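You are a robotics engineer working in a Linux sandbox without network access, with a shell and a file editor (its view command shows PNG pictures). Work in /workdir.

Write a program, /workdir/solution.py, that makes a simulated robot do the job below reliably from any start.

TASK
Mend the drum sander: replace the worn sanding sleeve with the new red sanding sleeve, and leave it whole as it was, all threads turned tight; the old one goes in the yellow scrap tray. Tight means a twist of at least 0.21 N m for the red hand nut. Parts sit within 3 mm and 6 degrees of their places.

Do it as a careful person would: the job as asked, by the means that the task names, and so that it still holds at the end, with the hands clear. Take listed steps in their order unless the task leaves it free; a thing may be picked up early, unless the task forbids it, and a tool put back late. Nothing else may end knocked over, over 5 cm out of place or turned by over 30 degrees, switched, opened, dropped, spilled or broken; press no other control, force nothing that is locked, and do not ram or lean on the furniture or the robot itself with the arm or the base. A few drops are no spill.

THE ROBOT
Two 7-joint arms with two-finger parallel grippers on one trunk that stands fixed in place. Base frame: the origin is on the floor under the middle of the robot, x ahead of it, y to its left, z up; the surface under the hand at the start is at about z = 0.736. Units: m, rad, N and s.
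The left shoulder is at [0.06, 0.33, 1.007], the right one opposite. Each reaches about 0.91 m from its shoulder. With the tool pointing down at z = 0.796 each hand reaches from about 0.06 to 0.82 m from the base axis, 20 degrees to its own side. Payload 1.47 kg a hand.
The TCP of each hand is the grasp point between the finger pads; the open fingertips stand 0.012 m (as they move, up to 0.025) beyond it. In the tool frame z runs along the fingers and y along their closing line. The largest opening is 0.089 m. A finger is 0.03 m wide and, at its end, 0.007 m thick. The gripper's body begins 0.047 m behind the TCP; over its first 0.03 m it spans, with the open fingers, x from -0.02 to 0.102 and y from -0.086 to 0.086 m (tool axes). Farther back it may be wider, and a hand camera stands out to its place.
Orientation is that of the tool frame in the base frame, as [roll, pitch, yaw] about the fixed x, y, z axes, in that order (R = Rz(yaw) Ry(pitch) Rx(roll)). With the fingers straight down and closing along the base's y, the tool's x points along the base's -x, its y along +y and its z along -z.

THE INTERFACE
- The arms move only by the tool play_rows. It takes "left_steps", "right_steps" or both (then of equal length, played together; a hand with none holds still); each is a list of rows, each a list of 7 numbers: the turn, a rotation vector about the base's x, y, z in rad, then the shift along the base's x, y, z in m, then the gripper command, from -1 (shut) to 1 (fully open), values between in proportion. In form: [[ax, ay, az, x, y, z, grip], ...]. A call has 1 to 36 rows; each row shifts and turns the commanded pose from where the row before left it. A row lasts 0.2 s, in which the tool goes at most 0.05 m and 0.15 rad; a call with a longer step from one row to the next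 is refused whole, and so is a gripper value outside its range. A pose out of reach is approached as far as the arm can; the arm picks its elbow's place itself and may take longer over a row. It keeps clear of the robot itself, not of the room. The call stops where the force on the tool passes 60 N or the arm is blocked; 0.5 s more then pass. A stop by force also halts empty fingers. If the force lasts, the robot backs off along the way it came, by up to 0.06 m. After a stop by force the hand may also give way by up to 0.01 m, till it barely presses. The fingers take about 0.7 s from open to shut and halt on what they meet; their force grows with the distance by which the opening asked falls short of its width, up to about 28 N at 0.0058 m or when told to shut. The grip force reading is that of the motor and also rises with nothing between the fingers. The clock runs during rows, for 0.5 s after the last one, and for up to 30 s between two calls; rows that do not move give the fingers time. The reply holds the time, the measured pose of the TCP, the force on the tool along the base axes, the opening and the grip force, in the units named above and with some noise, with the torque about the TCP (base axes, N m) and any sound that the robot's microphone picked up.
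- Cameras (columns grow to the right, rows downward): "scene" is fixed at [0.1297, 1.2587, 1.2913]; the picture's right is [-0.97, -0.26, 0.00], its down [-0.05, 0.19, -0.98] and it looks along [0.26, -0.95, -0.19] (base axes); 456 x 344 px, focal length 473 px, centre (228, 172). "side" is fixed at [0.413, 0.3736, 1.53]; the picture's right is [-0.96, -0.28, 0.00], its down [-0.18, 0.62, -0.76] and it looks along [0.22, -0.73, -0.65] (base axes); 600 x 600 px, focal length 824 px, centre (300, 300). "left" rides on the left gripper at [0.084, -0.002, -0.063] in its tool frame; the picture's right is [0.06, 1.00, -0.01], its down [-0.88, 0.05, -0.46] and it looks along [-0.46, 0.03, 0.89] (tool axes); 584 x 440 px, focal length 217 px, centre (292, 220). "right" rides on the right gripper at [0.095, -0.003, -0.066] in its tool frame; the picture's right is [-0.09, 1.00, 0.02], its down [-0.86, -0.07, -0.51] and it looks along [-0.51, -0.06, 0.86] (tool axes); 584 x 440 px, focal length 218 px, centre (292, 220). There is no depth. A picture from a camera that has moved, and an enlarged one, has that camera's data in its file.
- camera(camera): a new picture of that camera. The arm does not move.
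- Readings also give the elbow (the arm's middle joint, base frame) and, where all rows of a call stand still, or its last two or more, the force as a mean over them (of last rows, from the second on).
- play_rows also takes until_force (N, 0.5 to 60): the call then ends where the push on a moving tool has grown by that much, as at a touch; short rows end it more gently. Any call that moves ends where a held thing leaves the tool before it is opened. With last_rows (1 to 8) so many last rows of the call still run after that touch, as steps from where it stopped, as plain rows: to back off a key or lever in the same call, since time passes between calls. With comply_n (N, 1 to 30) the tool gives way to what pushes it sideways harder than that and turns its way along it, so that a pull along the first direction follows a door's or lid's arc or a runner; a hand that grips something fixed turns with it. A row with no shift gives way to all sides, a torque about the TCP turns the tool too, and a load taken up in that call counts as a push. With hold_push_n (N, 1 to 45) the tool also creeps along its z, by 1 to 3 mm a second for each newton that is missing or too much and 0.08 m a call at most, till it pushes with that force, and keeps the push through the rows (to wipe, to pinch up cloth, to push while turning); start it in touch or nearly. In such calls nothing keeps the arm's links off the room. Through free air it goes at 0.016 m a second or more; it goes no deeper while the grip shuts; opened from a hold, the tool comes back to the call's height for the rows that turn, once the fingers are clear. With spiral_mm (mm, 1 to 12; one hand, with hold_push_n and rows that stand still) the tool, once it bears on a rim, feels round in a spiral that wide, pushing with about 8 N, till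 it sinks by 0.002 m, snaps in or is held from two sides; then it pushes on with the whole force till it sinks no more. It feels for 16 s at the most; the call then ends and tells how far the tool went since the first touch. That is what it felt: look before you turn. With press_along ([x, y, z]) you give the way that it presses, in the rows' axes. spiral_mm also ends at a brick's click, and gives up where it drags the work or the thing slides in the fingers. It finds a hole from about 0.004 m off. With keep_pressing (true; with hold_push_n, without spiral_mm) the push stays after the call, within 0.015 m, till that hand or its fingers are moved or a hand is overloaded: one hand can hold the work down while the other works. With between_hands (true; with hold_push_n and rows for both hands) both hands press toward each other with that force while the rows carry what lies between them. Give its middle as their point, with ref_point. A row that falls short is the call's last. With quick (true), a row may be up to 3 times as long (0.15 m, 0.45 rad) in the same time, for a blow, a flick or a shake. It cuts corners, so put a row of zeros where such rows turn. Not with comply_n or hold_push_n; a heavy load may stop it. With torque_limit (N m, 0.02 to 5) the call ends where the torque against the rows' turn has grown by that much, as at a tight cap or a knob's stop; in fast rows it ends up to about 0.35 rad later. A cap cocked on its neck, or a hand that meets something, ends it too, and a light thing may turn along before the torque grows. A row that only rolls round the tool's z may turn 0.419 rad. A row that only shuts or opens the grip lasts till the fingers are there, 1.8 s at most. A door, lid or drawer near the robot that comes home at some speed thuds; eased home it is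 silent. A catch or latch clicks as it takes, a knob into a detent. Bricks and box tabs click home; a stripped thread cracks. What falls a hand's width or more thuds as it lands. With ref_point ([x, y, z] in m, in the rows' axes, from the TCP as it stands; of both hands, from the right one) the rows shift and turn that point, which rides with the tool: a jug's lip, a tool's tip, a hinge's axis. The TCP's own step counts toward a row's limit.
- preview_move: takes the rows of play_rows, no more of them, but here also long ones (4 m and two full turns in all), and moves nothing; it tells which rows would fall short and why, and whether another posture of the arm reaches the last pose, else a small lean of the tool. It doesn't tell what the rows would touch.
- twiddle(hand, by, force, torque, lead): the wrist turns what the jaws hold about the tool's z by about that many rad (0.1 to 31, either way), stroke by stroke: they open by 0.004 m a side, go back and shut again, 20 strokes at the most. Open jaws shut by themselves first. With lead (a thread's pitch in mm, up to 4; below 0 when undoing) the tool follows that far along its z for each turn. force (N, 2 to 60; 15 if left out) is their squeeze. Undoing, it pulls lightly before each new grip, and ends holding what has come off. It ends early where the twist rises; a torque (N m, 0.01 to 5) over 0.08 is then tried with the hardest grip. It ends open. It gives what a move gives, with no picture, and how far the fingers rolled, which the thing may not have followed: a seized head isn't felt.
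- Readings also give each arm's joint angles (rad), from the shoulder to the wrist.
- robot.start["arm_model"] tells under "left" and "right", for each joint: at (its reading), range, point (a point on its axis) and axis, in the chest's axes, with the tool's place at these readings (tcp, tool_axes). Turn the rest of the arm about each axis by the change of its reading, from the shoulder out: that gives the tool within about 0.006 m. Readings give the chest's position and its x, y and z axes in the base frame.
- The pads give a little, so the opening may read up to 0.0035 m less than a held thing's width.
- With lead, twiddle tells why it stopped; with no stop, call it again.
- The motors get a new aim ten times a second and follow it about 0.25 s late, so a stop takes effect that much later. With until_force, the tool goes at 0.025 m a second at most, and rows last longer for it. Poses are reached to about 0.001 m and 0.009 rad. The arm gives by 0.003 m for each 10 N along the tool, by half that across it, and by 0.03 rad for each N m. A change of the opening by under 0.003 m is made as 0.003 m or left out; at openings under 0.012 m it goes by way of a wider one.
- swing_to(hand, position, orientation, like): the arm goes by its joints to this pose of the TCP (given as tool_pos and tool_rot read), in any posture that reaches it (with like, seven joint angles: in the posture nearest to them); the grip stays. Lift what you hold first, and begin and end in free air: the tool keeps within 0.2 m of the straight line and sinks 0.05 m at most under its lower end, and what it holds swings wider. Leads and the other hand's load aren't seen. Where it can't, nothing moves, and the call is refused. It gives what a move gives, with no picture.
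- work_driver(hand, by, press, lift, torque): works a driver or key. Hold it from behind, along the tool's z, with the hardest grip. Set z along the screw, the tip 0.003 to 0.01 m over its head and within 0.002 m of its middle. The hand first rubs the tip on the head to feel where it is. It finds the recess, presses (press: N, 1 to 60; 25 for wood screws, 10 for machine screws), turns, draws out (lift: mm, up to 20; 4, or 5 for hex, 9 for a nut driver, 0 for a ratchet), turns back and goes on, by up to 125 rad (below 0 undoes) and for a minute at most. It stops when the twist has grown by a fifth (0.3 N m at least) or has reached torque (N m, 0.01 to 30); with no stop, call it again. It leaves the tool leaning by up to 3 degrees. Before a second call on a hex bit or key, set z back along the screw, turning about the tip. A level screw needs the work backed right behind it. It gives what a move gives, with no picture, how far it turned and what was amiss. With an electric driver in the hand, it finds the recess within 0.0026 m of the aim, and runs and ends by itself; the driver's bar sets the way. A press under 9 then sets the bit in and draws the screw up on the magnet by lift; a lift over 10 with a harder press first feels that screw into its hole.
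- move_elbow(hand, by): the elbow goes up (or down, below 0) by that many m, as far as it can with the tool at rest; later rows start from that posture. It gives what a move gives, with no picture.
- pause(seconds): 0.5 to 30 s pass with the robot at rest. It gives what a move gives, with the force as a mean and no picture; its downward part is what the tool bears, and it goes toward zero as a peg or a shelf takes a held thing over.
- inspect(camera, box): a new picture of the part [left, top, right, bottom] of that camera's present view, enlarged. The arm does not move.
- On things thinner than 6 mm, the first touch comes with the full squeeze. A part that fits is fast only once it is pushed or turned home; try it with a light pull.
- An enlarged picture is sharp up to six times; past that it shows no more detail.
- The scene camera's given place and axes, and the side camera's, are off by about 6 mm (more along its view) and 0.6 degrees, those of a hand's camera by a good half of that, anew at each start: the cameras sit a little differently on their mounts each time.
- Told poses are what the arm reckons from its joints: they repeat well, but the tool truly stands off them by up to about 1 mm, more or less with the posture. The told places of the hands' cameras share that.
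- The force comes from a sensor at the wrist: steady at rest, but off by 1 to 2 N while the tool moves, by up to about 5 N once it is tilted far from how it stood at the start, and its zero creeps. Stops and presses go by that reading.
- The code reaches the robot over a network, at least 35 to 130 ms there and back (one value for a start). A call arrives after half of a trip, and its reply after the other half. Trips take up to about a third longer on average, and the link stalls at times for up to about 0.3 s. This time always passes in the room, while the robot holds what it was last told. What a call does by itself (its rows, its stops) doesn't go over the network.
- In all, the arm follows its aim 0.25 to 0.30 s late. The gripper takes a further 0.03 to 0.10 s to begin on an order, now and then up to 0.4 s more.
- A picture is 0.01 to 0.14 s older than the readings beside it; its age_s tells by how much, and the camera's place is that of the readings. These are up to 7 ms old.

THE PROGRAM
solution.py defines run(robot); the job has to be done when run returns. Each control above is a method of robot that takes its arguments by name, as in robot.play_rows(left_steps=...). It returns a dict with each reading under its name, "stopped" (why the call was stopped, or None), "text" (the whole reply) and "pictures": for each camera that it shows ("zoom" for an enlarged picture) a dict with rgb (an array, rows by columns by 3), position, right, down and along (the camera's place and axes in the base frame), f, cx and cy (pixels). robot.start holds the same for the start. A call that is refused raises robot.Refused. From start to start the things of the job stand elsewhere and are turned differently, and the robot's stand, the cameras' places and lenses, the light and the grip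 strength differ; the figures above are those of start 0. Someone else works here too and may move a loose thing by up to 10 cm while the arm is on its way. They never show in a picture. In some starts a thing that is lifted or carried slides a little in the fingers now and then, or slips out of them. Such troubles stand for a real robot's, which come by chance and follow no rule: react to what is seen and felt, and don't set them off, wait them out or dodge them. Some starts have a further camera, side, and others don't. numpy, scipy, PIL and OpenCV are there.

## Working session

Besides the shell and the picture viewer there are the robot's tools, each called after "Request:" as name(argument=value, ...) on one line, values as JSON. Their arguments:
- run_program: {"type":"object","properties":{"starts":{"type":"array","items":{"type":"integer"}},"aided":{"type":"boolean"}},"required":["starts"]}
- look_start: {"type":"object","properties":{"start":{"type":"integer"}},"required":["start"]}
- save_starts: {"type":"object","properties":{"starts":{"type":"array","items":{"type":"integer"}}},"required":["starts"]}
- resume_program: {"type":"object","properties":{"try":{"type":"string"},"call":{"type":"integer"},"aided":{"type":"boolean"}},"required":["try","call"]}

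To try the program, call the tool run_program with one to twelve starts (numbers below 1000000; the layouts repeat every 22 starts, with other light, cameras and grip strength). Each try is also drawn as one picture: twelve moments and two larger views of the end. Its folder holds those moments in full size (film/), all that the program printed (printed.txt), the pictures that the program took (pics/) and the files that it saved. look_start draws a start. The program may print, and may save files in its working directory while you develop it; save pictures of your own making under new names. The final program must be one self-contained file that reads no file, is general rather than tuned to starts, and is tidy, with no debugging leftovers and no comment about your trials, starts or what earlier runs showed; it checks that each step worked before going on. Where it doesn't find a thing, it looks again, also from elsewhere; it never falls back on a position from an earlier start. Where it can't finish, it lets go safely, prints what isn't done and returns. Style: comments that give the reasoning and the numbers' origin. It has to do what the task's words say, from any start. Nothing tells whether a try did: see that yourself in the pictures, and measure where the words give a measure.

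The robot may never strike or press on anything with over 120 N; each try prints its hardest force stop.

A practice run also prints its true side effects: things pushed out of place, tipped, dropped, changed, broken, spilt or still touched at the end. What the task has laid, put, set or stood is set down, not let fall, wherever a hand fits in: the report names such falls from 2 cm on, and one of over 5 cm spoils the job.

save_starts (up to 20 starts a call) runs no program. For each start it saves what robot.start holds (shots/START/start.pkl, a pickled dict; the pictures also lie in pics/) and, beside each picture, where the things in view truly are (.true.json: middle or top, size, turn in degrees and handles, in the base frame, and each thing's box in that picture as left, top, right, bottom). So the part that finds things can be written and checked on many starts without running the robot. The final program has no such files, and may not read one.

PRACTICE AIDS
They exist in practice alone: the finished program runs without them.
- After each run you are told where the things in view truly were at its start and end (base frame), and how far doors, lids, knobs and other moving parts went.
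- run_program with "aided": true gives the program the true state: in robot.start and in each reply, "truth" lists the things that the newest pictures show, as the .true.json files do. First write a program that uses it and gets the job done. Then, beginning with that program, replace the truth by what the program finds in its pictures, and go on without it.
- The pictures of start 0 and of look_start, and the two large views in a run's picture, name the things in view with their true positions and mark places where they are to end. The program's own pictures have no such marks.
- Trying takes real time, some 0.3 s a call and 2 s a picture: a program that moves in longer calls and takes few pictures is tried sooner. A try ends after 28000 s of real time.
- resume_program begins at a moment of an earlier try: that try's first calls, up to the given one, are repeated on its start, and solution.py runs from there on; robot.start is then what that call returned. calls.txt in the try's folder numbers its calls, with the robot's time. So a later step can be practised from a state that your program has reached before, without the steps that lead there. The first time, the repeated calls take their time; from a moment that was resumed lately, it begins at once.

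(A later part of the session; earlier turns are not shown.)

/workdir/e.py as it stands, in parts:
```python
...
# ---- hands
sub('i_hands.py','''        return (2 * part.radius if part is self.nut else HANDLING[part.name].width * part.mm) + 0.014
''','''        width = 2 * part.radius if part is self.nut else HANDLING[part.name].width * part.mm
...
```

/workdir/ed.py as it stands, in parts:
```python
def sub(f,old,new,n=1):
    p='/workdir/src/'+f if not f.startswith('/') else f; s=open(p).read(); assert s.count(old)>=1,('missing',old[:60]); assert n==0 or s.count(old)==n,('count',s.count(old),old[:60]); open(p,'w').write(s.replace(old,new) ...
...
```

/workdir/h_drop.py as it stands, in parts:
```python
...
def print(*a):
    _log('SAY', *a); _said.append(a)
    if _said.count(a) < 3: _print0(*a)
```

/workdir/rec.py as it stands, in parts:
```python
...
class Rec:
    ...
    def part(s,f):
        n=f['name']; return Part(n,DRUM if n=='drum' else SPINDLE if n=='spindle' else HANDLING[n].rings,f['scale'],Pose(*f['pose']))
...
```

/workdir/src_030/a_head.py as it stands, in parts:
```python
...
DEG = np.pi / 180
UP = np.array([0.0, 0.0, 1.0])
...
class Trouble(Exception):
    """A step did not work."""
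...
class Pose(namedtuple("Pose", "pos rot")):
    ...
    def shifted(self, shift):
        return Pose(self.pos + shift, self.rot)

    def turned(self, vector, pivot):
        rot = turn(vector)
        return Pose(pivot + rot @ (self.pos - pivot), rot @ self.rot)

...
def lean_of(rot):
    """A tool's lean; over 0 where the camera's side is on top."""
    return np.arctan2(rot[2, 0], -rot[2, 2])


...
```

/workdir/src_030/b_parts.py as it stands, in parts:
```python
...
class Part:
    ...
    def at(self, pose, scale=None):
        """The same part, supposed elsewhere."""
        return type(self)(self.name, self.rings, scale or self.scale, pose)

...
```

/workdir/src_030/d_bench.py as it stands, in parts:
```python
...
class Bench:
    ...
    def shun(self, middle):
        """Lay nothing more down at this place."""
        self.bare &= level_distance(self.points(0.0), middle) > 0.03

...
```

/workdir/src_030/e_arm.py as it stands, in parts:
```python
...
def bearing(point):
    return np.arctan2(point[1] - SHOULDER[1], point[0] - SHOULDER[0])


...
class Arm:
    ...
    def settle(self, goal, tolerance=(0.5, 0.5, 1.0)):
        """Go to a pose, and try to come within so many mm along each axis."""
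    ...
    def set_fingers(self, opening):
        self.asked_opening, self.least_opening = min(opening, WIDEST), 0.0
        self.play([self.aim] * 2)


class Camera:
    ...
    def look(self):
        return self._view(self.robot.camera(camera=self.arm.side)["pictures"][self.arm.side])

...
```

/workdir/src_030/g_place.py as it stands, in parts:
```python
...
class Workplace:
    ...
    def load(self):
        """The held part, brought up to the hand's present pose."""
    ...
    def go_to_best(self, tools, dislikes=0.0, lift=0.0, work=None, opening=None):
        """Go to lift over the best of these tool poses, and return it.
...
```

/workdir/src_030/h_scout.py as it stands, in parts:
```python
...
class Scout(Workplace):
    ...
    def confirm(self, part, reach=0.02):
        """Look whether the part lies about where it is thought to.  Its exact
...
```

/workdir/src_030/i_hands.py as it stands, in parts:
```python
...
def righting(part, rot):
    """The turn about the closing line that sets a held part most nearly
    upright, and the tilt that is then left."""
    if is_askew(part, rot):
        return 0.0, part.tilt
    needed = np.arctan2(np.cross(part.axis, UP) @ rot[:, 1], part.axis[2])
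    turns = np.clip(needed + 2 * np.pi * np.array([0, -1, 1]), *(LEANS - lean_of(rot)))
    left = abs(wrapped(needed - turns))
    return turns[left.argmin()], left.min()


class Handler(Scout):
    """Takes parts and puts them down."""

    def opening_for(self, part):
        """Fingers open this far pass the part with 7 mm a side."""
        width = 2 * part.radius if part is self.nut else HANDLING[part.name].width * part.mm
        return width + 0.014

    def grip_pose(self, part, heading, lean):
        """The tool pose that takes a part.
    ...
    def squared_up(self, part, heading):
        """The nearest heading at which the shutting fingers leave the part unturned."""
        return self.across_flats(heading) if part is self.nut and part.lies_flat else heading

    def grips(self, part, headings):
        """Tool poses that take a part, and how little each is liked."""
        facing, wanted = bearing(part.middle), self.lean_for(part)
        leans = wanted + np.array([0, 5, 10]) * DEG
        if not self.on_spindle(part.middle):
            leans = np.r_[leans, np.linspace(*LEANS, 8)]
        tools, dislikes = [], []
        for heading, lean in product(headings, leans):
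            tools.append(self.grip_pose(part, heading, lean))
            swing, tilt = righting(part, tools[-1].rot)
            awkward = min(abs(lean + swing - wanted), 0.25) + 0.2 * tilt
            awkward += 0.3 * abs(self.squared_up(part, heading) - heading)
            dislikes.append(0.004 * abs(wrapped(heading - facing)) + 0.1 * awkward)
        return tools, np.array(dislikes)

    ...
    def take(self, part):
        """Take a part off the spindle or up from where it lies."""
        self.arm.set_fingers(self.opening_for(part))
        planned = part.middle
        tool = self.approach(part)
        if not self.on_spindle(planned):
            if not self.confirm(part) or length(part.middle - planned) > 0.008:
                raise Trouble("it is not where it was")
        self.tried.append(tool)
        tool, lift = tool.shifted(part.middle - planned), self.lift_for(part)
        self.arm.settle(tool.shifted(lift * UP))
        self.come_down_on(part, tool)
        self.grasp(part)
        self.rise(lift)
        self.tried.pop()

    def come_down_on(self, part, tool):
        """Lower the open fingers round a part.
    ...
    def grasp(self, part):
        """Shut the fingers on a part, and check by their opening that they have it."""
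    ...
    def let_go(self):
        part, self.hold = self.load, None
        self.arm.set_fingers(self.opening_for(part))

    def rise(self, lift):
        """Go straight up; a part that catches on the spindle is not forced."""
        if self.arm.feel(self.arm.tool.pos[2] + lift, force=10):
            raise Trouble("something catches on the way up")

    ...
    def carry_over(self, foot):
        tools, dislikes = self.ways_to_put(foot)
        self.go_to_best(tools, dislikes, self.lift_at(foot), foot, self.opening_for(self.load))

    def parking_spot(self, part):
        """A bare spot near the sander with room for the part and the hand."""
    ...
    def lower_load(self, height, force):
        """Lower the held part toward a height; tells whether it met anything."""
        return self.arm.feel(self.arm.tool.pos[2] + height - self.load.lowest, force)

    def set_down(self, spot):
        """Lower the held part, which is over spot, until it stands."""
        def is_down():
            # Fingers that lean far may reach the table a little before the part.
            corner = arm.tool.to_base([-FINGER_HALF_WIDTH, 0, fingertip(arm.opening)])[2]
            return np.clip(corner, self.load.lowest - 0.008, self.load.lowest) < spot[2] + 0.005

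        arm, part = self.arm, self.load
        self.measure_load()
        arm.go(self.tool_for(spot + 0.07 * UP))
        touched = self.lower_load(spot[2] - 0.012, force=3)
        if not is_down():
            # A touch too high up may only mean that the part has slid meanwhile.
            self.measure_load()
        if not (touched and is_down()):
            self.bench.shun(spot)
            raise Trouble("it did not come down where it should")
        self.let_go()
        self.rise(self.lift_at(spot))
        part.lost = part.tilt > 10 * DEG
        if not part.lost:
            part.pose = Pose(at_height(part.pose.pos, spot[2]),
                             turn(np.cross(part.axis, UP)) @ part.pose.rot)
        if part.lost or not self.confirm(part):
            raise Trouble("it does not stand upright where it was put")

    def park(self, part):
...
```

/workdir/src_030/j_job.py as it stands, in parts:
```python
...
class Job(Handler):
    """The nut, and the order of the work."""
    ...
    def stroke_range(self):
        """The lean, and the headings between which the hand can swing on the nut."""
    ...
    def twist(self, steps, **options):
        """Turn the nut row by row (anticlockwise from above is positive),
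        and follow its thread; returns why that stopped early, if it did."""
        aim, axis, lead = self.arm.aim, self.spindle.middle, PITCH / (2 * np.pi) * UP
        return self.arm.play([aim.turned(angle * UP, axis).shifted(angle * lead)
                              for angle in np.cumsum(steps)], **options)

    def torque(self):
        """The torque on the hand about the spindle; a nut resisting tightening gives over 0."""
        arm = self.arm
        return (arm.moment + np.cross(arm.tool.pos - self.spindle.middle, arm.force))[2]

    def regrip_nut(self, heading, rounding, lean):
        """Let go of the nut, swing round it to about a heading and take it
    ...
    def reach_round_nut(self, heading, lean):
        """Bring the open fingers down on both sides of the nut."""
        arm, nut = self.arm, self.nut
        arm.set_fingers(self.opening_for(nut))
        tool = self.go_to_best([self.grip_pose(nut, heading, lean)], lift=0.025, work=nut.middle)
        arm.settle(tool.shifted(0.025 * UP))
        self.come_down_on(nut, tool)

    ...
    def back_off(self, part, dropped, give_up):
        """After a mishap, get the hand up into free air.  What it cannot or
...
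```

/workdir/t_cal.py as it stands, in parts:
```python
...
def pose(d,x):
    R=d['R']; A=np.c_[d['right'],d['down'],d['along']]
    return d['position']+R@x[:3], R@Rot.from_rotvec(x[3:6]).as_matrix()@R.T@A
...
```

```bash
cd /workdir && cat src/g_place.py; sed -n 95,190p src/f_plan.py
```

```text
# ------------------------------------------------------------- what is where

# Heights over the table in mm at scale 1.
SPINDLE = [Ring(7.75, 0, 0, 158.0), Ring(6.0, 0, 158.0, 176.5)]
PITCH = 1.75 * MM  # M12 coarse
SAME_PLACE = 0.019  # a sleeve that hangs on the spindle is off its axis by this at most
PLATE_HALF, PLATE_TOP = 0.062, 0.011
TRAY_HALVES, TRAY_TOP, TRAY_FLOOR = np.arange(0.058, 0.074, 0.0025), 0.025, 0.004

# How each part is handled.  seat: its foot over the table, and width: what the
# fingers span; tips: the fingertips over its foot (all mm at scale 1).
# lean: the spindle is too long for the hand to come straight down on the
# flange and the sleeve, so it leans until the palm passes the spindle's end.
Handling = namedtuple("Handling", "rings seat width tips lean")
HANDLING = {
    "hand nut": Handling(NUT, 160.0, 40.5, 5.0, 0),
    "washer": Handling(WASHER, 154.9, 34.6, 0.8, 0),
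    "brush wheel": Handling(WHEEL, 120.4, 36.7, 21.8, 0),
    "spacer": Handling(SPACER, 99.9, 27.4, 10.0, 0),
    "flange": Handling(FLANGE, 91.8, 59.1, 0.5, 39),
    "worn sleeve": Handling(SLEEVE, 30.7, 55.9, 39.0, 49),
    "new sleeve": Handling(SLEEVE, 30.7, 55.9, 39.0, 49),
}


class Workplace:
    """Keeps track of the things, and moves the hand among them."""

    def __init__(self, robot):
        self.robot = robot
        self.arm = Arm(robot, "right")
        self.camera = Camera(robot, self.arm)
        self.bench = self.planner = self.plate = self.tray = None
        self.parts = {name: Part(name, how.rings) for name, how in HANDLING.items()}
        self.nut = self.parts["hand nut"]
        self.spindle, self.drum = Part("spindle", SPINDLE), Part("drum", DRUM)
        self.hold = None  # the held part, and the tool's pose that goes with its pose
        self.tried = []  # tool poses that this step has used without getting done

    @property
    def load(self):
        """The held part, brought up to the hand's present pose."""
        if not self.hold:
            return None
        part, tool = self.hold
        part.pose = part.pose.carried(tool, self.arm.tool)
        self.hold = part, self.arm.tool
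        return part

    @property
    def spindle_top(self):
        return self.spindle.pose.pos[2] + self.spindle.height

    def seat(self, part):
        return self.spindle.pose.pos + HANDLING[part.name].seat * part.mm * UP

    def on_spindle(self, point):
        return level_distance(point, self.spindle.middle) < SAME_PLACE

    def lift_at(self, foot):
        """How far a part at this place has to rise to be free."""
        free = self.spindle_top + 0.012 if self.on_spindle(foot) else self.bench.table + 0.08
        return free - foot[2]

    def others(self, part=None):
        """The other turned things whose place is known."""
        return [other for other in [*self.parts.values(), self.spindle, self.drum]
                if other is not part and not other.lost]

    def posts(self, but_at=None):
        """The things of the job as cylinders, but for the parts at one place."""
        posts = [post for part in self.others(self.load) for post in part.posts()
                 if but_at is None or level_distance(part.middle, but_at) > SAME_PLACE]
        for square in filter(None, (self.plate, self.tray)):
            posts += square.posts(solid=square is self.plate)
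        return posts

    def place_sander(self, foot, scale):
        """Set the whole stack by the point where its axis meets the table."""
        for part in [*self.parts.values(), self.spindle, self.drum]:
            part.scale = scale
        self.spindle.found_at(Pose(foot, UPRIGHT))
        for name in ("washer", "brush wheel", "spacer", "flange", "worn sleeve"):
            self.parts[name].found_at(Pose(self.seat(self.parts[name]), UPRIGHT))
        self.drum.found_at(self.parts["worn sleeve"].pose)

    def correct_heights(self, error):
        """A touch has shown that all lies so much higher than it looked."""
        for part in self.others():
            part.pose = part.pose.shifted(error * UP)
        self.bench.table += error
        self.camera.error[2] -= error

    def go_to_best(self, tools, dislikes=0.0, lift=0.0, work=None, opening=None):
        """Go to lift over the best of these tool poses, and return it.

        work is the place whose parts the hand is meant to come near.
        """
        merits, postures = self.planner.rate(tools, lift, opening or self.arm.opening,
                                             self.posts(but_at=work))
        options = stacked(tools)
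        for tool in self.tried:
            apart = length(options.pos - tool.pos) + 0.05 * angle_between(options.rot, tool.rot)
            dislikes = dislikes + 0.01 * (apart < 0.02)
        costs = dislikes - merits - 2 * merits.clip(None, 0.005)
        # The balls round the hand are a few millimetres too large.
        possible = np.argwhere(merits > -0.008)
        for row, best in sorted(possible, key=lambda cell: costs[tuple(cell)])[:40]:
            goal = tools[best].shifted(lift * UP)
            try:
                if self.planner.travel(goal, postures[row, best], self.posts(), self.load):
                    return tools[best]
            except Trouble:
                self.tried.append(tools[best])
                raise
        raise NoWay("there is no free way for the hand")


        toward = unit((SHOULDER - tool.pos) * [1, 1, 0])
        least = min(spare_reach(tool), 0.015)
        tool = tool.shifted(max(0, height - tool.pos[2]) * UP + inward * toward)
        for _ in range(30):
            if spare_reach(tool) >= least:
                break
            tool = tool.shifted(0.005 * toward)
        return tool

    def _split(self, firsts, lasts, pieces):
        """Postures that cut swings into pieces that end on the straight way,
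        which of the swings are sound, and how far the hand nods in a piece."""
        ends = [self.chain.unfold(postures)[0] for postures in (firsts, lasts)]
        stops, nods, sound = [firsts], [], True
        for left in range(pieces, 0, -1):
            stop, fine = self.chain.follow(stops[-1] + (lasts - stops[-1]) / left,
                                           between(*ends, len(stops) / pieces), rounds=10)
            ups = [self.chain.unfold(postures)[0].rot[:, 2]
                   for postures in np.linspace(stops[-1], stop, 5)]
            nods.append(length(ups - unit(np.linspace(ups[0], ups[-1], 5))))
            stops.append(stop)
            sound = sound & fine
        return np.array(stops), sound, np.max(nods, axis=(0, 1))

    def _best_way(self, goal, posture, posts, load, least_height, pieces):
        """The shortest roomy way: its cost (infinite if there is none), the
        poses between which to swing, and the postures to swing into."""
        arm, table = self.arm, self.bench.table
        posts = posts + [Post(0, 0, 0, table + 0.01, np.inf)]
        ways = [(self._raised(arm.aim, height, first), self._raised(goal, height, second))
                for height in table + np.arange(least_height, 0.45, 0.03)
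                for first, second in ((0, 0), (0.08, 0), (0, 0.08), (0.08, 0.08), (0.16, 0.16))]
        (up, up_sound), (down, down_sound) = (
            self._slide(np.tile(joints, (len(ways), 1)), end, stacked(vias).pos - end.pos)
            for joints, end, vias in zip((arm.joints, posture), (arm.aim, goal), zip(*ways)))
        stops, sound, nod = self._split(up[-1], down[-1], pieces)
        across = [np.linspace(one, other, 40 // pieces) for one, other in zip(stops, stops[1:])]
        trail = np.concatenate([up, *across, down[::-1]])
        room = self.room(trail.reshape(-1, 7), arm.opening, posts, load).reshape(trail.shape[:2])
        path = self.chain.unfold(trail.reshape(-1, 7))[0].pos.reshape(len(trail), -1, 3)
        steps = length(np.diff(path, axis=0)) + 0.05 * abs(np.diff(trail, axis=0)).max(axis=2)
        tight = (1 - np.minimum(room[1:], room[:-1]) / self.WANTED).clip(0)
        # A way may be as tight as its ends are, but no tighter.  The robot
        # refuses a swing that sags by 0.05 m or tilts a load by a few degrees.
        heights = path[len(up):-len(down), :, 2]
        sound &= up_sound & down_sound
        sound &= room.min(axis=0) > min(room[0, 0], room[-1, 0], 0.009) - 0.003
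        sound &= path[..., 0].min(axis=0) > min(self.NEAREST, arm.tool.pos[0] - 0.01)
        sound &= heights.min(axis=0) > heights[[0, -1]].min(axis=0) - 0.035
        if load:
            sound &= (nod < 3 * DEG) & (abs(np.diff(stops[..., 2], axis=0)).max(axis=0) < 0.9)
        costs = np.where(sound, (steps * (1 + 40 * tight ** 2)).sum(axis=0) + 0.02 * pieces, np.inf)
        best = costs.argmin()
        return costs[best], ways[best], stops[1:, best]

    def travel(self, goal, posture, posts, load=None):
        """Go up, swing over and go down; tells whether there was a way."""
        for least_height in (0.12, 0.25, 0.35):
            ways = [self._best_way(goal, posture, posts, load, least_height, pieces)
                    for pieces in ((1, 4) if load else (1,))]
            cost, ends, stops = min(ways, key=lambda way: way[0])
            if np.isinf(cost):
                break
            if length(ends[0].pos - self.arm.aim.pos) > MM:
                self.arm.go(ends[0])
            if all(self.arm.swing(between(*ends, k / len(stops)), stop)
                   for k, stop in enumerate(stops, 1)):
                self.arm.go(goal)
                return True
        return False
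```

```bash
cd /workdir && grep -n "def shun" -A6 src/d_*.py; python3 - <<'E'
from ed import *
sub('i_hands.py','''    return turns[left.argmin()], left.min()

''','''    return turns[left.argmin()], left.min()


def better_end_up(part, rot):
    """The part, with that end counted as its top which a hand so turned can
    bring up better.  Only a plain ring leaves the choice."""
    if len(part.rings) > 1:
        return part
    flipped = part.at(part.pose.turned(np.pi * part.pose.rot[:, 0], part.middle))
    return min(part, flipped, key=lambda way: righting(way, rot)[1])

''')
sub('i_hands.py','''            tools.append(self.grip_pose(part, heading, lean))
            swing, tilt = righting(part, tools[-1].rot)
''','''            tools.append(self.grip_pose(part, heading, lean))
            swing, tilt = righting(better_end_up(part, tools[-1].rot), tools[-1].rot)
''')
sub('i_hands.py','''        self.come_down_on(part, tool)
        self.grasp(part)
''','''        self.come_down_on(part, tool)
        part.pose = better_end_up(part, tool.rot).pose
        self.grasp(part)
''')
sub('i_hands.py','''        part.lost = part.tilt > 10 * DEG
''','''        # Let go at under half its tipping angle, it is sure to come to stand.
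        part.lost = part.tilt > 20 * DEG
''')
sub('i_hands.py','''        if part.lost or not self.confirm(part):
            raise Trouble("it does not stand''','''        if part.lost or not self.confirm(part):
            self.bench.shun(spot)
            raise Trouble("it does not stand''')
E
cat > h_lay.py <<'E'


# ---- practice harness: lay parked parts on their sides; afterwards test the nut's tightness
_transfer0 = Job.transfer
def _transfer(self, part, put):
    _transfer0(self, part, put)
    arm = self.arm
    if put == self.park and part.name in ('spacer', 'hand nut'):
        try:
            arm.set_fingers(self.opening_for(part)); h = self.squared_up(part, bearing(part.middle))
            tool = self.go_to_best([self.grip_pose(part, h, -20 * DEG)], 0, .08, part.middle)
            self.confirm(part); tool = self.grip_pose(part, h, -20 * DEG); arm.settle(tool.shifted(.08 * UP))
            self.come_down_on(part, tool); self.grasp(part); self.rise(.08)
            p = self.load; p.pose = p.pose.turned(arm.tool.rot[:, 1] * -85 * DEG, p.middle)
            spot = self.parking_spot(p); self.carry_over(spot)
            self.lower_load(spot[2] - .02, 3); self.let_go(); self.rise(.08)
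            part.lost = True; print('HARNESS laid', part.name, 'lean %.0f' % (lean_of(arm.tool.rot) / DEG))
        except Trouble as e:
            print('HARNESS failed', e); self.back_off(part, isinstance(e, Dropped), True)
    if put == self.screw_on:
        lean, first, last = self.stroke_range(); self.reach_round_nut(last, lean)
        def yaw(): self.camera.look(); return [{k: t[k] for k in t if k in ('turn', 'yaw', 'turned')} for t in _ST['truth'] if t['name'] == 'red hand nut']
        y0 = yaw(); zero = self.regrip_nut((first + last) / 2, np.round, lean); ts = []
        for _ in range(25):
            self.twist([-0.006, 0, 0]); ts.append(round(self.torque() - zero, 2))
            if ts[-1] > .25: break
        self.let_go(); print('TIGHTCHECK', y0, yaw(), [float(t) for t in ts]); self.rise(.025)
Job.transfer = _transfer
E
./build.sh h_lay.py; python3 -c "
import json;print(json.load(open('/workdir/shots/0/pics/000_right.true.json')))" | cut -c1-600
```

```text
78:    def shun(self, middle):
79-        """Lay nothing more down at this place."""
80-        self.bare &= level_distance(self.points(0.0), middle) > 0.03
81-
82-    def bare_radius(self):
83-        """For each cell, how far bare table reaches round it."""
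84-        bare = ndimage.binary_closing(self.bare) & (self.heights <= 1)
2261 solution.py
{'time_s': 0.0, 'things': [{'name': 'steel flange', 'centre': [0.677, -0.186, 0.762], 'size': [0.057, 0.057, 0.008], 'yaw': -91.0, 'tilt': 0, 'foot_top_z': [0.758, 0.766], 'box': [327, 264, 346, 272]}, {'name': 'steel flange', 'centre': [0.677, -0.186, 0.829], 'size': [0.057, 0.057, 0.008], 'yaw': -91.0, 'tilt': 0, 'foot_top_z': [0.825, 0.833], 'box': [330, 280, 350, 288]}, {'name': 'small brush wheel', 'centre': [0.677, -0.186, 0.87], 'size': [0.097, 0.097, 0.034], 'yaw': -91.0, 'tilt': 0, 'foot_top_z': [0.853, 0.887], 'box': [324, 284, 361, 311]}, {'name': 'thick washer', 'centre': [0.677, -
```

Request:
run_program(starts=[136,123,127,134,139,143], aided=true)

```text
start 136: the simulator could not run this start; take another

start 123: the simulator could not run this start; take another

start 127: the simulator could not run this start; take another

start 134: the simulator could not run this start; take another

start 139: the simulator could not run this start; take another

start 143: the simulator could not run this start; take another
```

```bash
cd /workdir && ls -d runs/03[2-9]* 2>/dev/null; for d in runs/032*; do echo $d; ls $d; cat $d/printed.txt 2>/dev/null | head -5; done 2>/dev/null | head -30; df -h /workdir /tmp | cat; du -sh runs; diff -r src src_030; wc -l solution.py final_030.py
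```

```text
runs/032_start123
runs/032_start127
runs/032_start134
runs/032_start136
runs/032_start139
runs/032_start143
runs/032_start123
pics
printed.txt
solution.py
runs/032_start127
pics
printed.txt
solution.py
runs/032_start134
pics
printed.txt
solution.py
runs/032_start136
pics
printed.txt
solution.py
runs/032_start139
pics
printed.txt
solution.py
runs/032_start143
pics
printed.txt
solution.py
Filesystem      Size  Used Avail Use% Mounted on
/dev/vda        252G   11G   71G  14% /
/dev/vda        252G   11G   71G  14% /
9.3G	runs
diff -r src/i_hands.py src_030/i_hands.py
24,32d23
< def better_end_up(part, rot):
<     """The part, with that end counted as its top which a hand so turned can
<     bring up better.  Only a plain ring leaves the choice."""
<     if len(part.rings) > 1:
<         return part
<     flipped = part.at(part.pose.turned(np.pi * part.pose.rot[:, 0], part.middle))
<     return min(part, flipped, key=lambda way: righting(way, rot)[1])
< 
< 
84c75
<             swing, tilt = righting(better_end_up(part, tools[-1].rot), tools[-1].rot)
---
>             swing, tilt = righting(part, tools[-1].rot)
122d112
<         part.pose = better_end_up(part, tool.rot).pose
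261,262c251
<         # Let go at under half its tipping angle, it is sure to come to stand.
<         part.lost = part.tilt > 20 * DEG
---
>         part.lost = part.tilt > 10 * DEG
267d255
<             self.bench.shun(spot)
  2261 solution.py
  2157 final_030.py
  4418 total
```

```bash
cd /workdir && for d in runs/032*; do echo $d $(ls $d/pics | wc -l) $(ls $d/pics | tail -1) $(wc -c < $d/printed.txt); done; ls -l --time-style=full-iso runs/032_start136 ; ls -lt --time-style=full-iso runs/032_start136/pics | head -3
```

```text
runs/032_start123 48 081_zoom.png 0
runs/032_start127 46 075_zoom.png 0
runs/032_start134 48 086_zoom.png 0
runs/032_start136 48 090_zoom.png 0
runs/032_start139 46 074_zoom.png 0
runs/032_start143 46 073_zoom.png 0
total 112
drwxr-xr-x 2 agent agent   4096 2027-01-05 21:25:06.562992919 +0000 pics
-rw-r--r-- 1 agent agent      0 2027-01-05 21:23:13.405264783 +0000 printed.txt
-rw-r--r-- 1 agent agent 109563 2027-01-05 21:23:13.034471358 +0000 solution.py
total 7320
-rw-r--r-- 1 agent agent    195 1970-01-01 00:00:00.000000000 +0000 000_left.json
-rw-r--r-- 1 agent agent 300010 1970-01-01 00:00:00.000000000 +0000 000_left.png
```

Request:
run_program(starts=[144,145,149,156,158,161], aided=true)

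```text
start 144: the program ran to its end; ended at 1137 s after 604 calls; force stops 0; side effects: none; picture: runs/033_start144/film.png
truly, at the start (base frame, m): steel flange middle [0.667, -0.118, 0.767], turned -93.0 degrees; steel flange middle [0.667, -0.118, 0.834], turned -93.0 degrees; brass spacer middle [0.667, -0.118, 0.848], turned -93.0 degrees; small brush wheel middle [0.667, -0.118, 0.875], turned -93.0 degrees; thick washer middle [0.667, -0.118, 0.895], turned -93.0 degrees; red sanding sleeve middle [0.617, -0.211, 0.77], turned -114.0 degrees; red hand nut middle [0.667, -0.118, 0.909], turned -93.0 degrees; worn sanding sleeve middle [0.667, -0.118, 0.8], turned -93.0 degrees; yellow scrap tray top [0.655, -0.413, 0.745], turned -98.0 degrees; glue bottle middle [0.677, 0.084, 0.828], turned 178.0 degrees
truly, at the end (base frame, m): steel flange middle [0.667, -0.118, 0.767], turned -92.0 degrees; steel flange middle [0.667, -0.118, 0.834], turned -92.0 degrees; brass spacer middle [0.668, -0.118, 0.848], turned -138.0 degrees; small brush wheel middle [0.668, -0.118, 0.875], turned -52.0 degrees; thick washer middle [0.668, -0.118, 0.895], turned -92.0 degrees; red sanding sleeve middle [0.668, -0.118, 0.8], turned -106.0 degrees; red hand nut middle [0.667, -0.118, 0.909], turned 12.0 degrees; worn sanding sleeve middle [0.654, -0.415, 0.774], turned -120.0 degrees; yellow scrap tray top [0.655, -0.413, 0.745], turned -98.0 degrees; glue bottle middle [0.677, 0.084, 0.828], turned 178.0 degrees
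HARNESS laid hand nut lean 60
washer: it did not come down where it should; trying again
HARNESS failed there is no free way for the hand
flange: it did not come down where it should; trying again
brush wheel: it slipped out of the fingers; trying again
hand nut: it does not stand upright where it was put; trying again
TIGHTCHECK [{'yaw': 12.0}] [{'yaw': 12.0}] [-0.02, 0.26]
The new sleeve is on, the nut is tight and the old sleeve is in the tray.

start 145: the program ran to its end; ended at 1567 s after 847 calls; force stops 0; side effects: none; picture: runs/033_start145/film.png
truly, at the start (base frame, m): steel flange middle [0.676, -0.189, 0.757], turned -88.0 degrees; steel flange middle [0.676, -0.189, 0.824], turned -88.0 degrees; small brush wheel middle [0.676, -0.189, 0.864], turned -88.0 degrees; thick washer middle [0.676, -0.189, 0.883], turned -88.0 degrees; red sanding sleeve middle [0.577, -0.22, 0.76], turned 13.0 degrees; red hand nut middle [0.676, -0.189, 0.897], turned 16.0 degrees; worn sanding sleeve middle [0.676, -0.189, 0.79], turned -88.0 degrees; yellow scrap tray top [0.666, -0.472, 0.735], turned -88.0 degrees; small spray bottle middle [0.444, -0.4, 0.844], turned 118.0 degrees; short silver stud middle [0.604, 0.251, 0.747], turned -88.0 degrees
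truly, at the end (base frame, m): steel flange middle [0.676, -0.189, 0.757], turned -90.0 degrees; steel flange middle [0.676, -0.189, 0.824], turned -62.0 degrees; small brush wheel middle [0.676, -0.189, 0.864], turned -105.0 degrees; thick washer middle [0.676, -0.189, 0.883], turned -129.0 degrees; red sanding sleeve middle [0.676, -0.189, 0.79], turned 14.0 degrees; red hand nut middle [0.676, -0.189, 0.897], turned 117.0 degrees; worn sanding sleeve middle [0.668, -0.473, 0.764], turned 140.0 degrees; yellow scrap tray top [0.666, -0.472, 0.735], turned -88.0 degrees; small spray bottle middle [0.444, -0.4, 0.844], turned 118.0 degrees
HARNESS laid hand nut lean 60
washer: it slipped out of the fingers; trying again
HARNESS laid spacer lean 60
flange: it did not come down where it should; trying again
flange: it slipped out of the fingers; trying again
TIGHTCHECK [{'yaw': 117.0}] [{'yaw': 117.0}] [-0.01, 0.2, 0.51]
The new sleeve is on, the nut is tight and the old sleeve is in the tray.

start 149: the program ran to its end; ended at 1619 s after 744 calls; force stops 0; side effects: none; picture: runs/033_start149/film.png
truly, at the start (base frame, m): steel flange middle [0.645, -0.027, 0.772], turned -91.0 degrees; steel flange middle [0.645, -0.027, 0.835], turned -91.0 degrees; small brush wheel middle [0.645, -0.027, 0.874], turned -91.0 degrees; thick washer middle [0.645, -0.027, 0.892], turned -91.0 degrees; red sanding sleeve middle [0.65, 0.084, 0.775], turned 5.0 degrees; red hand nut middle [0.645, -0.027, 0.905], turned -91.0 degrees; worn sanding sleeve middle [0.645, -0.027, 0.803], turned -91.0 degrees; yellow scrap tray top [0.614, -0.294, 0.752], turned -100.0 degrees; glue bottle middle [0.618, 0.22, 0.835], turned -121.0 degrees;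 yellow scrap tray middle [0.614, -0.294, 0.763], turned -100.0 degrees
truly, at the end (base frame, m): steel flange middle [0.645, -0.027, 0.772], turned -91.0 degrees; steel flange middle [0.645, -0.027, 0.835], turned -91.0 degrees; small brush wheel middle [0.645, -0.027, 0.874], turned -91.0 degrees; thick washer middle [0.645, -0.027, 0.892], turned -76.0 degrees; red sanding sleeve middle [0.646, -0.027, 0.803], turned 28.0 degrees; red hand nut middle [0.645, -0.027, 0.905], turned -121.0 degrees; worn sanding sleeve middle [0.614, -0.295, 0.779], turned -115.0 degrees; yellow scrap tray top [0.614, -0.294, 0.752], turned -100.0 degrees; glue bottle middle [0.618, 0.22, 0.835], turned -121.0 degrees; leaflet middle [0.843, 0.069, 0.887], turned -97.0 degrees
HARNESS laid hand nut lean 60
HARNESS laid spacer lean 60
flange: it did not come down where it should; trying again
spacer: it does not stand upright where it was put; trying again
TIGHTCHECK [{'yaw': -121.0}] [{'yaw': -121.0}] [0.24, 0.2, 0.5]
The new sleeve is on, the nut is tight and the old sleeve is in the tray.

start 156: the program ran to its end; ended at 1272 s after 664 calls; force stops 0; side effects: none; picture: runs/033_start156/film.png
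truly, at the start (base frame, m): steel flange middle [0.689, -0.252, 0.763], turned -94.0 degrees; steel flange middle [0.689, -0.252, 0.827], turned -94.0 degrees; brass spacer middle [0.689, -0.252, 0.84], turned -94.0 degrees; small brush wheel middle [0.689, -0.252, 0.865], turned -94.0 degrees; thick washer middle [0.689, -0.252, 0.884], turned -94.0 degrees; red sanding sleeve middle [0.481, -0.397, 0.766], turned -34.0 degrees; red hand nut middle [0.689, -0.252, 0.899], turned -126.0 degrees; worn sanding sleeve middle [0.689, -0.252, 0.794], turned -94.0 degrees; yellow scrap tray top [0.685, -0.419, 0.742], turned -112.0 degrees
truly, at the end (base frame, m): steel flange middle [0.689, -0.252, 0.763], turned -96.0 degrees; steel flange middle [0.689, -0.252, 0.827], turned -96.0 degrees; brass spacer middle [0.689, -0.252, 0.84], turned -68.0 degrees; small brush wheel middle [0.689, -0.252, 0.865], turned -96.0 degrees; thick washer middle [0.689, -0.252, 0.884], turned -67.0 degrees; red sanding sleeve middle [0.689, -0.253, 0.794], turned -77.0 degrees; red hand nut middle [0.689, -0.252, 0.897], turned 121.0 degrees; worn sanding sleeve middle [0.687, -0.42, 0.77], turned -110.0 degrees; yellow scrap tray top [0.686, -0.419, 0.742], turned -112.0 degrees; water bottle middle [0.567, -0.128, 0.801], turned -110.0 degrees
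hand nut: it slipped out of the fingers; trying again
HARNESS failed there is no free way for the hand
washer: it did not come down where it should; trying again
HARNESS laid spacer lean 60
spacer: it does not stand upright where it was put; trying again
washer: it slipped out of the fingers; trying again
TIGHTCHECK [{'yaw': 121.0}] [{'yaw': 121.0}] [-0.02, 0.19, 0.51]
The new sleeve is on, the nut is tight and the old sleeve is in the tray.

start 158: the program ran to its end; ended at 1649 s after 761 calls; force stops 0; side effects: none; picture: runs/033_start158/film.png
truly, at the start (base frame, m): steel flange middle [0.672, -0.08, 0.763], turned -90.0 degrees; steel flange middle [0.672, -0.08, 0.83], turned -90.0 degrees; small brush wheel middle [0.672, -0.08, 0.87], turned -90.0 degrees; thick washer middle [0.672, -0.08, 0.889], turned -90.0 degrees; red sanding sleeve middle [0.661, -0.224, 0.767], turned 33.0 degrees; red hand nut middle [0.672, -0.08, 0.906], turned -101.0 degrees; worn sanding sleeve middle [0.672, -0.08, 0.796], turned -90.0 degrees; yellow scrap tray top [0.659, -0.358, 0.742], turned -96.0 degrees; glue bottle middle [0.472, -0.318, 0.826], turned -127.0 degrees
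truly, at the end (base frame, m): steel flange middle [0.672, -0.08, 0.763], turned -90.0 degrees; steel flange middle [0.672, -0.08, 0.83], turned -89.0 degrees; small brush wheel middle [0.672, -0.08, 0.87], turned -136.0 degrees; thick washer middle [0.672, -0.08, 0.889], turned -89.0 degrees; red sanding sleeve middle [0.672, -0.079, 0.796], turned 75.0 degrees; red hand nut middle [0.672, -0.08, 0.903], turned -114.0 degrees; worn sanding sleeve middle [0.66, -0.36, 0.771], turned -174.0 degrees; yellow scrap tray top [0.659, -0.358, 0.742], turned -96.0 degrees; glue bottle middle [0.472, -0.318, 0.826], turned -127.0 degrees; small spray bottle middle [0.604, 0.146, 0.85], turned 96.0 degrees
HARNESS laid hand nut lean 60
HARNESS laid spacer lean 60
spacer: it does not stand upright where it was put; trying again
brush wheel: the fingers did not get it; trying again
hand nut: it does not stand upright where it was put; trying again
TIGHTCHECK [{'yaw': -114.0}] [{'yaw': -114.0}] [0.28]
The new sleeve is on, the nut is tight and the old sleeve is in the tray.

start 161: the program ran to its end; ended at 1436 s after 659 calls; force stops 0; side effects: none; picture: runs/033_start161/film.png
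truly, at the start (base frame, m): steel flange middle [0.664, -0.08, 0.758], turned -89.0 degrees; steel flange middle [0.664, -0.08, 0.823], turned -89.0 degrees; small brush wheel middle [0.664, -0.08, 0.862], turned -89.0 degrees; thick washer middle [0.664, -0.08, 0.881], turned -89.0 degrees; red sanding sleeve middle [0.705, -0.258, 0.761], turned 21.0 degrees; red hand nut middle [0.664, -0.08, 0.897], turned 72.0 degrees; worn sanding sleeve middle [0.664, -0.08, 0.79], turned -89.0 degrees; yellow scrap tray top [0.517, -0.164, 0.737], turned 113.0 degrees; yellow scrap tray middle [0.517, -0.164, 0.747], turned 113.0 degrees; wood stain tin middle [0.636, -0.436, 0.792], turned -41.0 degrees
truly, at the end (base frame, m): steel flange middle [0.664, -0.08, 0.758], turned -89.0 degrees; steel flange middle [0.664, -0.081, 0.823], turned -88.0 degrees; small brush wheel middle [0.664, -0.08, 0.862], turned -87.0 degrees; thick washer middle [0.665, -0.08, 0.881], turned -87.0 degrees; red sanding sleeve middle [0.665, -0.08, 0.79], turned 38.0 degrees; red hand nut middle [0.664, -0.08, 0.894], turned -110.0 degrees; worn sanding sleeve middle [0.516, -0.162, 0.765], turned -91.0 degrees; yellow scrap tray top [0.517, -0.164, 0.737], turned 113.0 degrees; yellow scrap tray middle [0.517, -0.164, 0.747], turned 113.0 degrees
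HARNESS laid hand nut lean 60
washer: it did not come down where it should; trying again
HARNESS failed there is no free way for the hand
hand nut: it does not stand upright where it was put; trying again
TIGHTCHECK [{'yaw': -110.0}] [{'yaw': -110.0}] [0.28]
The new sleeve is on, the nut is tight and the old sleeve is in the tray.
```

```bash
cd /workdir && for s in 144 145 149 156 158 161; do echo "== $s"; python3 - $s <<'E'
import sys,re
L=open(f'/workdir/runs/033_start{sys.argv[1]}/log.txt').read().split('\n')
def last(i,pat):
    for k in range(i,0,-1):
        if re.search(pat,L[k]): return L[k]
    return ''
def p(l): 
    m=re.search(r'(#\d+).* p (\[.*?\]) (h\S+ l\S+)',l); return ' '.join(m.groups()) if m else l[:150]
for i,l in enumerate(L):
    if l.startswith('SAY') and 'HARNESS' in l: print(l[4:60],'| let go',p(last(i,'let_go')))
    elif l.startswith('SAY') and 'come down' in l: print(l[4:45],'| at',p(last(i,'set_down>lower_load')))
    elif l.startswith('SAY') and 'upright' in l: print(l[4:45],'| grasp',p(last(i,'grasp')),'| let go',p(last(i,'let_go')),'\n     ',last(i,'^FIT')[:170])
E
done
```

```text
== 144
HARNESS laid hand nut lean 60 | let go #153 [511.5 -90.2 767.7] h28 l60
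washer: it did not come down where it sho | at #176 [530.5 -78.9 805. ] h43 l0
HARNESS failed there is no free way for the hand | let go #224 [ 520.4 -180.   777. ] h-57 l0
flange: it did not come down where it sho | at #250 [ 508.4 -179.5  788.5] h19 l39
hand nut: it does not stand upright where | grasp #471 [522.4 -97.2 767.8] h28 l48 | let go #484 [ 544.1 -279.1  768.3] h6 l-20 
      FIT transfer>park>set_down>measure_load hand nut v87 m0.82 [ 540.8 -279.9  835.3] tilt [-20.  -2.] T21 s0.976 ERR [-1.2  0.1  0.3] true tilt 22 size [0.044, 0.04, 0.022]
== 145
HARNESS laid hand nut lean 60 | let go #139 [591.6 -59.6 758.6] h27 l60
HARNESS laid spacer lean 60 | let go #252 [526.5  22.9 757. ] h37 l60
flange: it did not come down where it sho | at #270 [528.8  18.8 783.8] h37 l39
== 149
HARNESS laid hand nut lean 60 | let go #147 [492.  -43.1 774.3] h34 l60
HARNESS laid spacer lean 60 | let go #233 [480.1  81.  773. ] h44 l60
flange: it did not come down where it sho | at #251 [488.3 108.5 798.1] h45 l40
spacer: it does not stand upright where i | grasp #356 [480.6  87.1 775.6] h43 l49 | let go #369 [437.2 -13.7 783.6] h40 l-20 
      FIT transfer>park>set_down>measure_load spacer v64 m0.86 [430.6 -19.9 840.8] tilt [-16.2 -14.2] T22 s0.914 ERR [-0.4  0.1 -1.2] true tilt 21 size [0.025, 0.025, 0.019]
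== 156
HARNESS failed there is no free way for the hand | let go #194 [ 551.1 -290.1  767. ] h65 l-0
washer: it did not come down where it sho | at #220 [ 551.2 -291.   783.9] h-40 l0
HARNESS laid spacer lean 60 | let go #291 [ 482.8 -207.8  762.9] h16 l60
spacer: it does not stand upright where i | grasp #408 [ 483.8 -200.4  766.2] h17 l48 | let go #421 [487.4 -14.7 775.2] h36 l-20 
      FIT transfer>park>set_down>measure_load spacer v82 m0.87 [479.7 -20.2 831.2] tilt [-17.4 -12.8] T22 s0.927 ERR [-1.3  0.8 -0.8] true tilt 22 size [0.025, 0.025, 0.019]
== 158
HARNESS laid hand nut lean 60 | let go #133 [511.6 -89.8 765.4] h28 l60
HARNESS laid spacer lean 60 | let go #218 [532.9  17.8 763.8] h52 l60
spacer: it does not stand upright where i | grasp #349 [549.6   7.9 767.3] h50 l37 | let go #362 [443.1  14.9 772.7] h57 l-20 
      FIT transfer>park>set_down>measure_load spacer v59 m0.87 [441.   11.5 835.1] tilt [-16.1 -25.1] T31 s0.954 ERR [1.  0.5 0.1] true tilt 33 size [0.026, 0.026, 0.02]
hand nut: it does not stand upright where | grasp #618 [517.9 -96.7 765.5] h30 l49 | let go #631 [ 563.7 -209.9  766. ] h-1 l-20 
      FIT transfer>park>set_down>measure_load hand nut v128 m0.77 [ 559.1 -210.   833.4] tilt [-21.3   0. ] T22 s0.954 ERR [-0.9  0.  -0.6] true tilt 21 size [0.043, 0.039, 0.0
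== 161
HARNESS laid hand nut lean 60 | let go #127 [533.5  26.9 760.2] h37 l60
washer: it did not come down where it sho | at #157 [540.8  11.1 796.1] h36 l0
HARNESS failed there is no free way for the hand | let go #211 [ 610.5 -278.8  767.1] h50 l-0
hand nut: it does not stand upright where | grasp #524 [531.9  39.3 762.5] h35 l49 | let go #537 [444.6 -26.8 761.4] h38 l-20 
      FIT transfer>park>set_down>measure_load hand nut v116 m0.76 [439.6 -30.1 826.8] tilt [-15.7 -13.8] T21 s0.936 ERR [ 0.6 -0.1 -0.2] true tilt 22 size [0.042, 0.038, 0.021]
```

```bash
cd /workdir && python3 - <<'E'
from ed import *
sub('i_hands.py','''        # Let go at under half its tipping angle, it is sure to come to stand.
        part.lost = part.tilt > 20 * DEG
''','''        # By their widths and heights, the parts tip over from 43 degrees on.
        part.lost = part.tilt > 35 * DEG
''')
E
./build.sh final && cp solution.py final_034.py && cp -r src src_034 && grep -n -i "harness\|_log\|pickle\|open(\|truth" solution.py
```

```text
2169 solution.py
```

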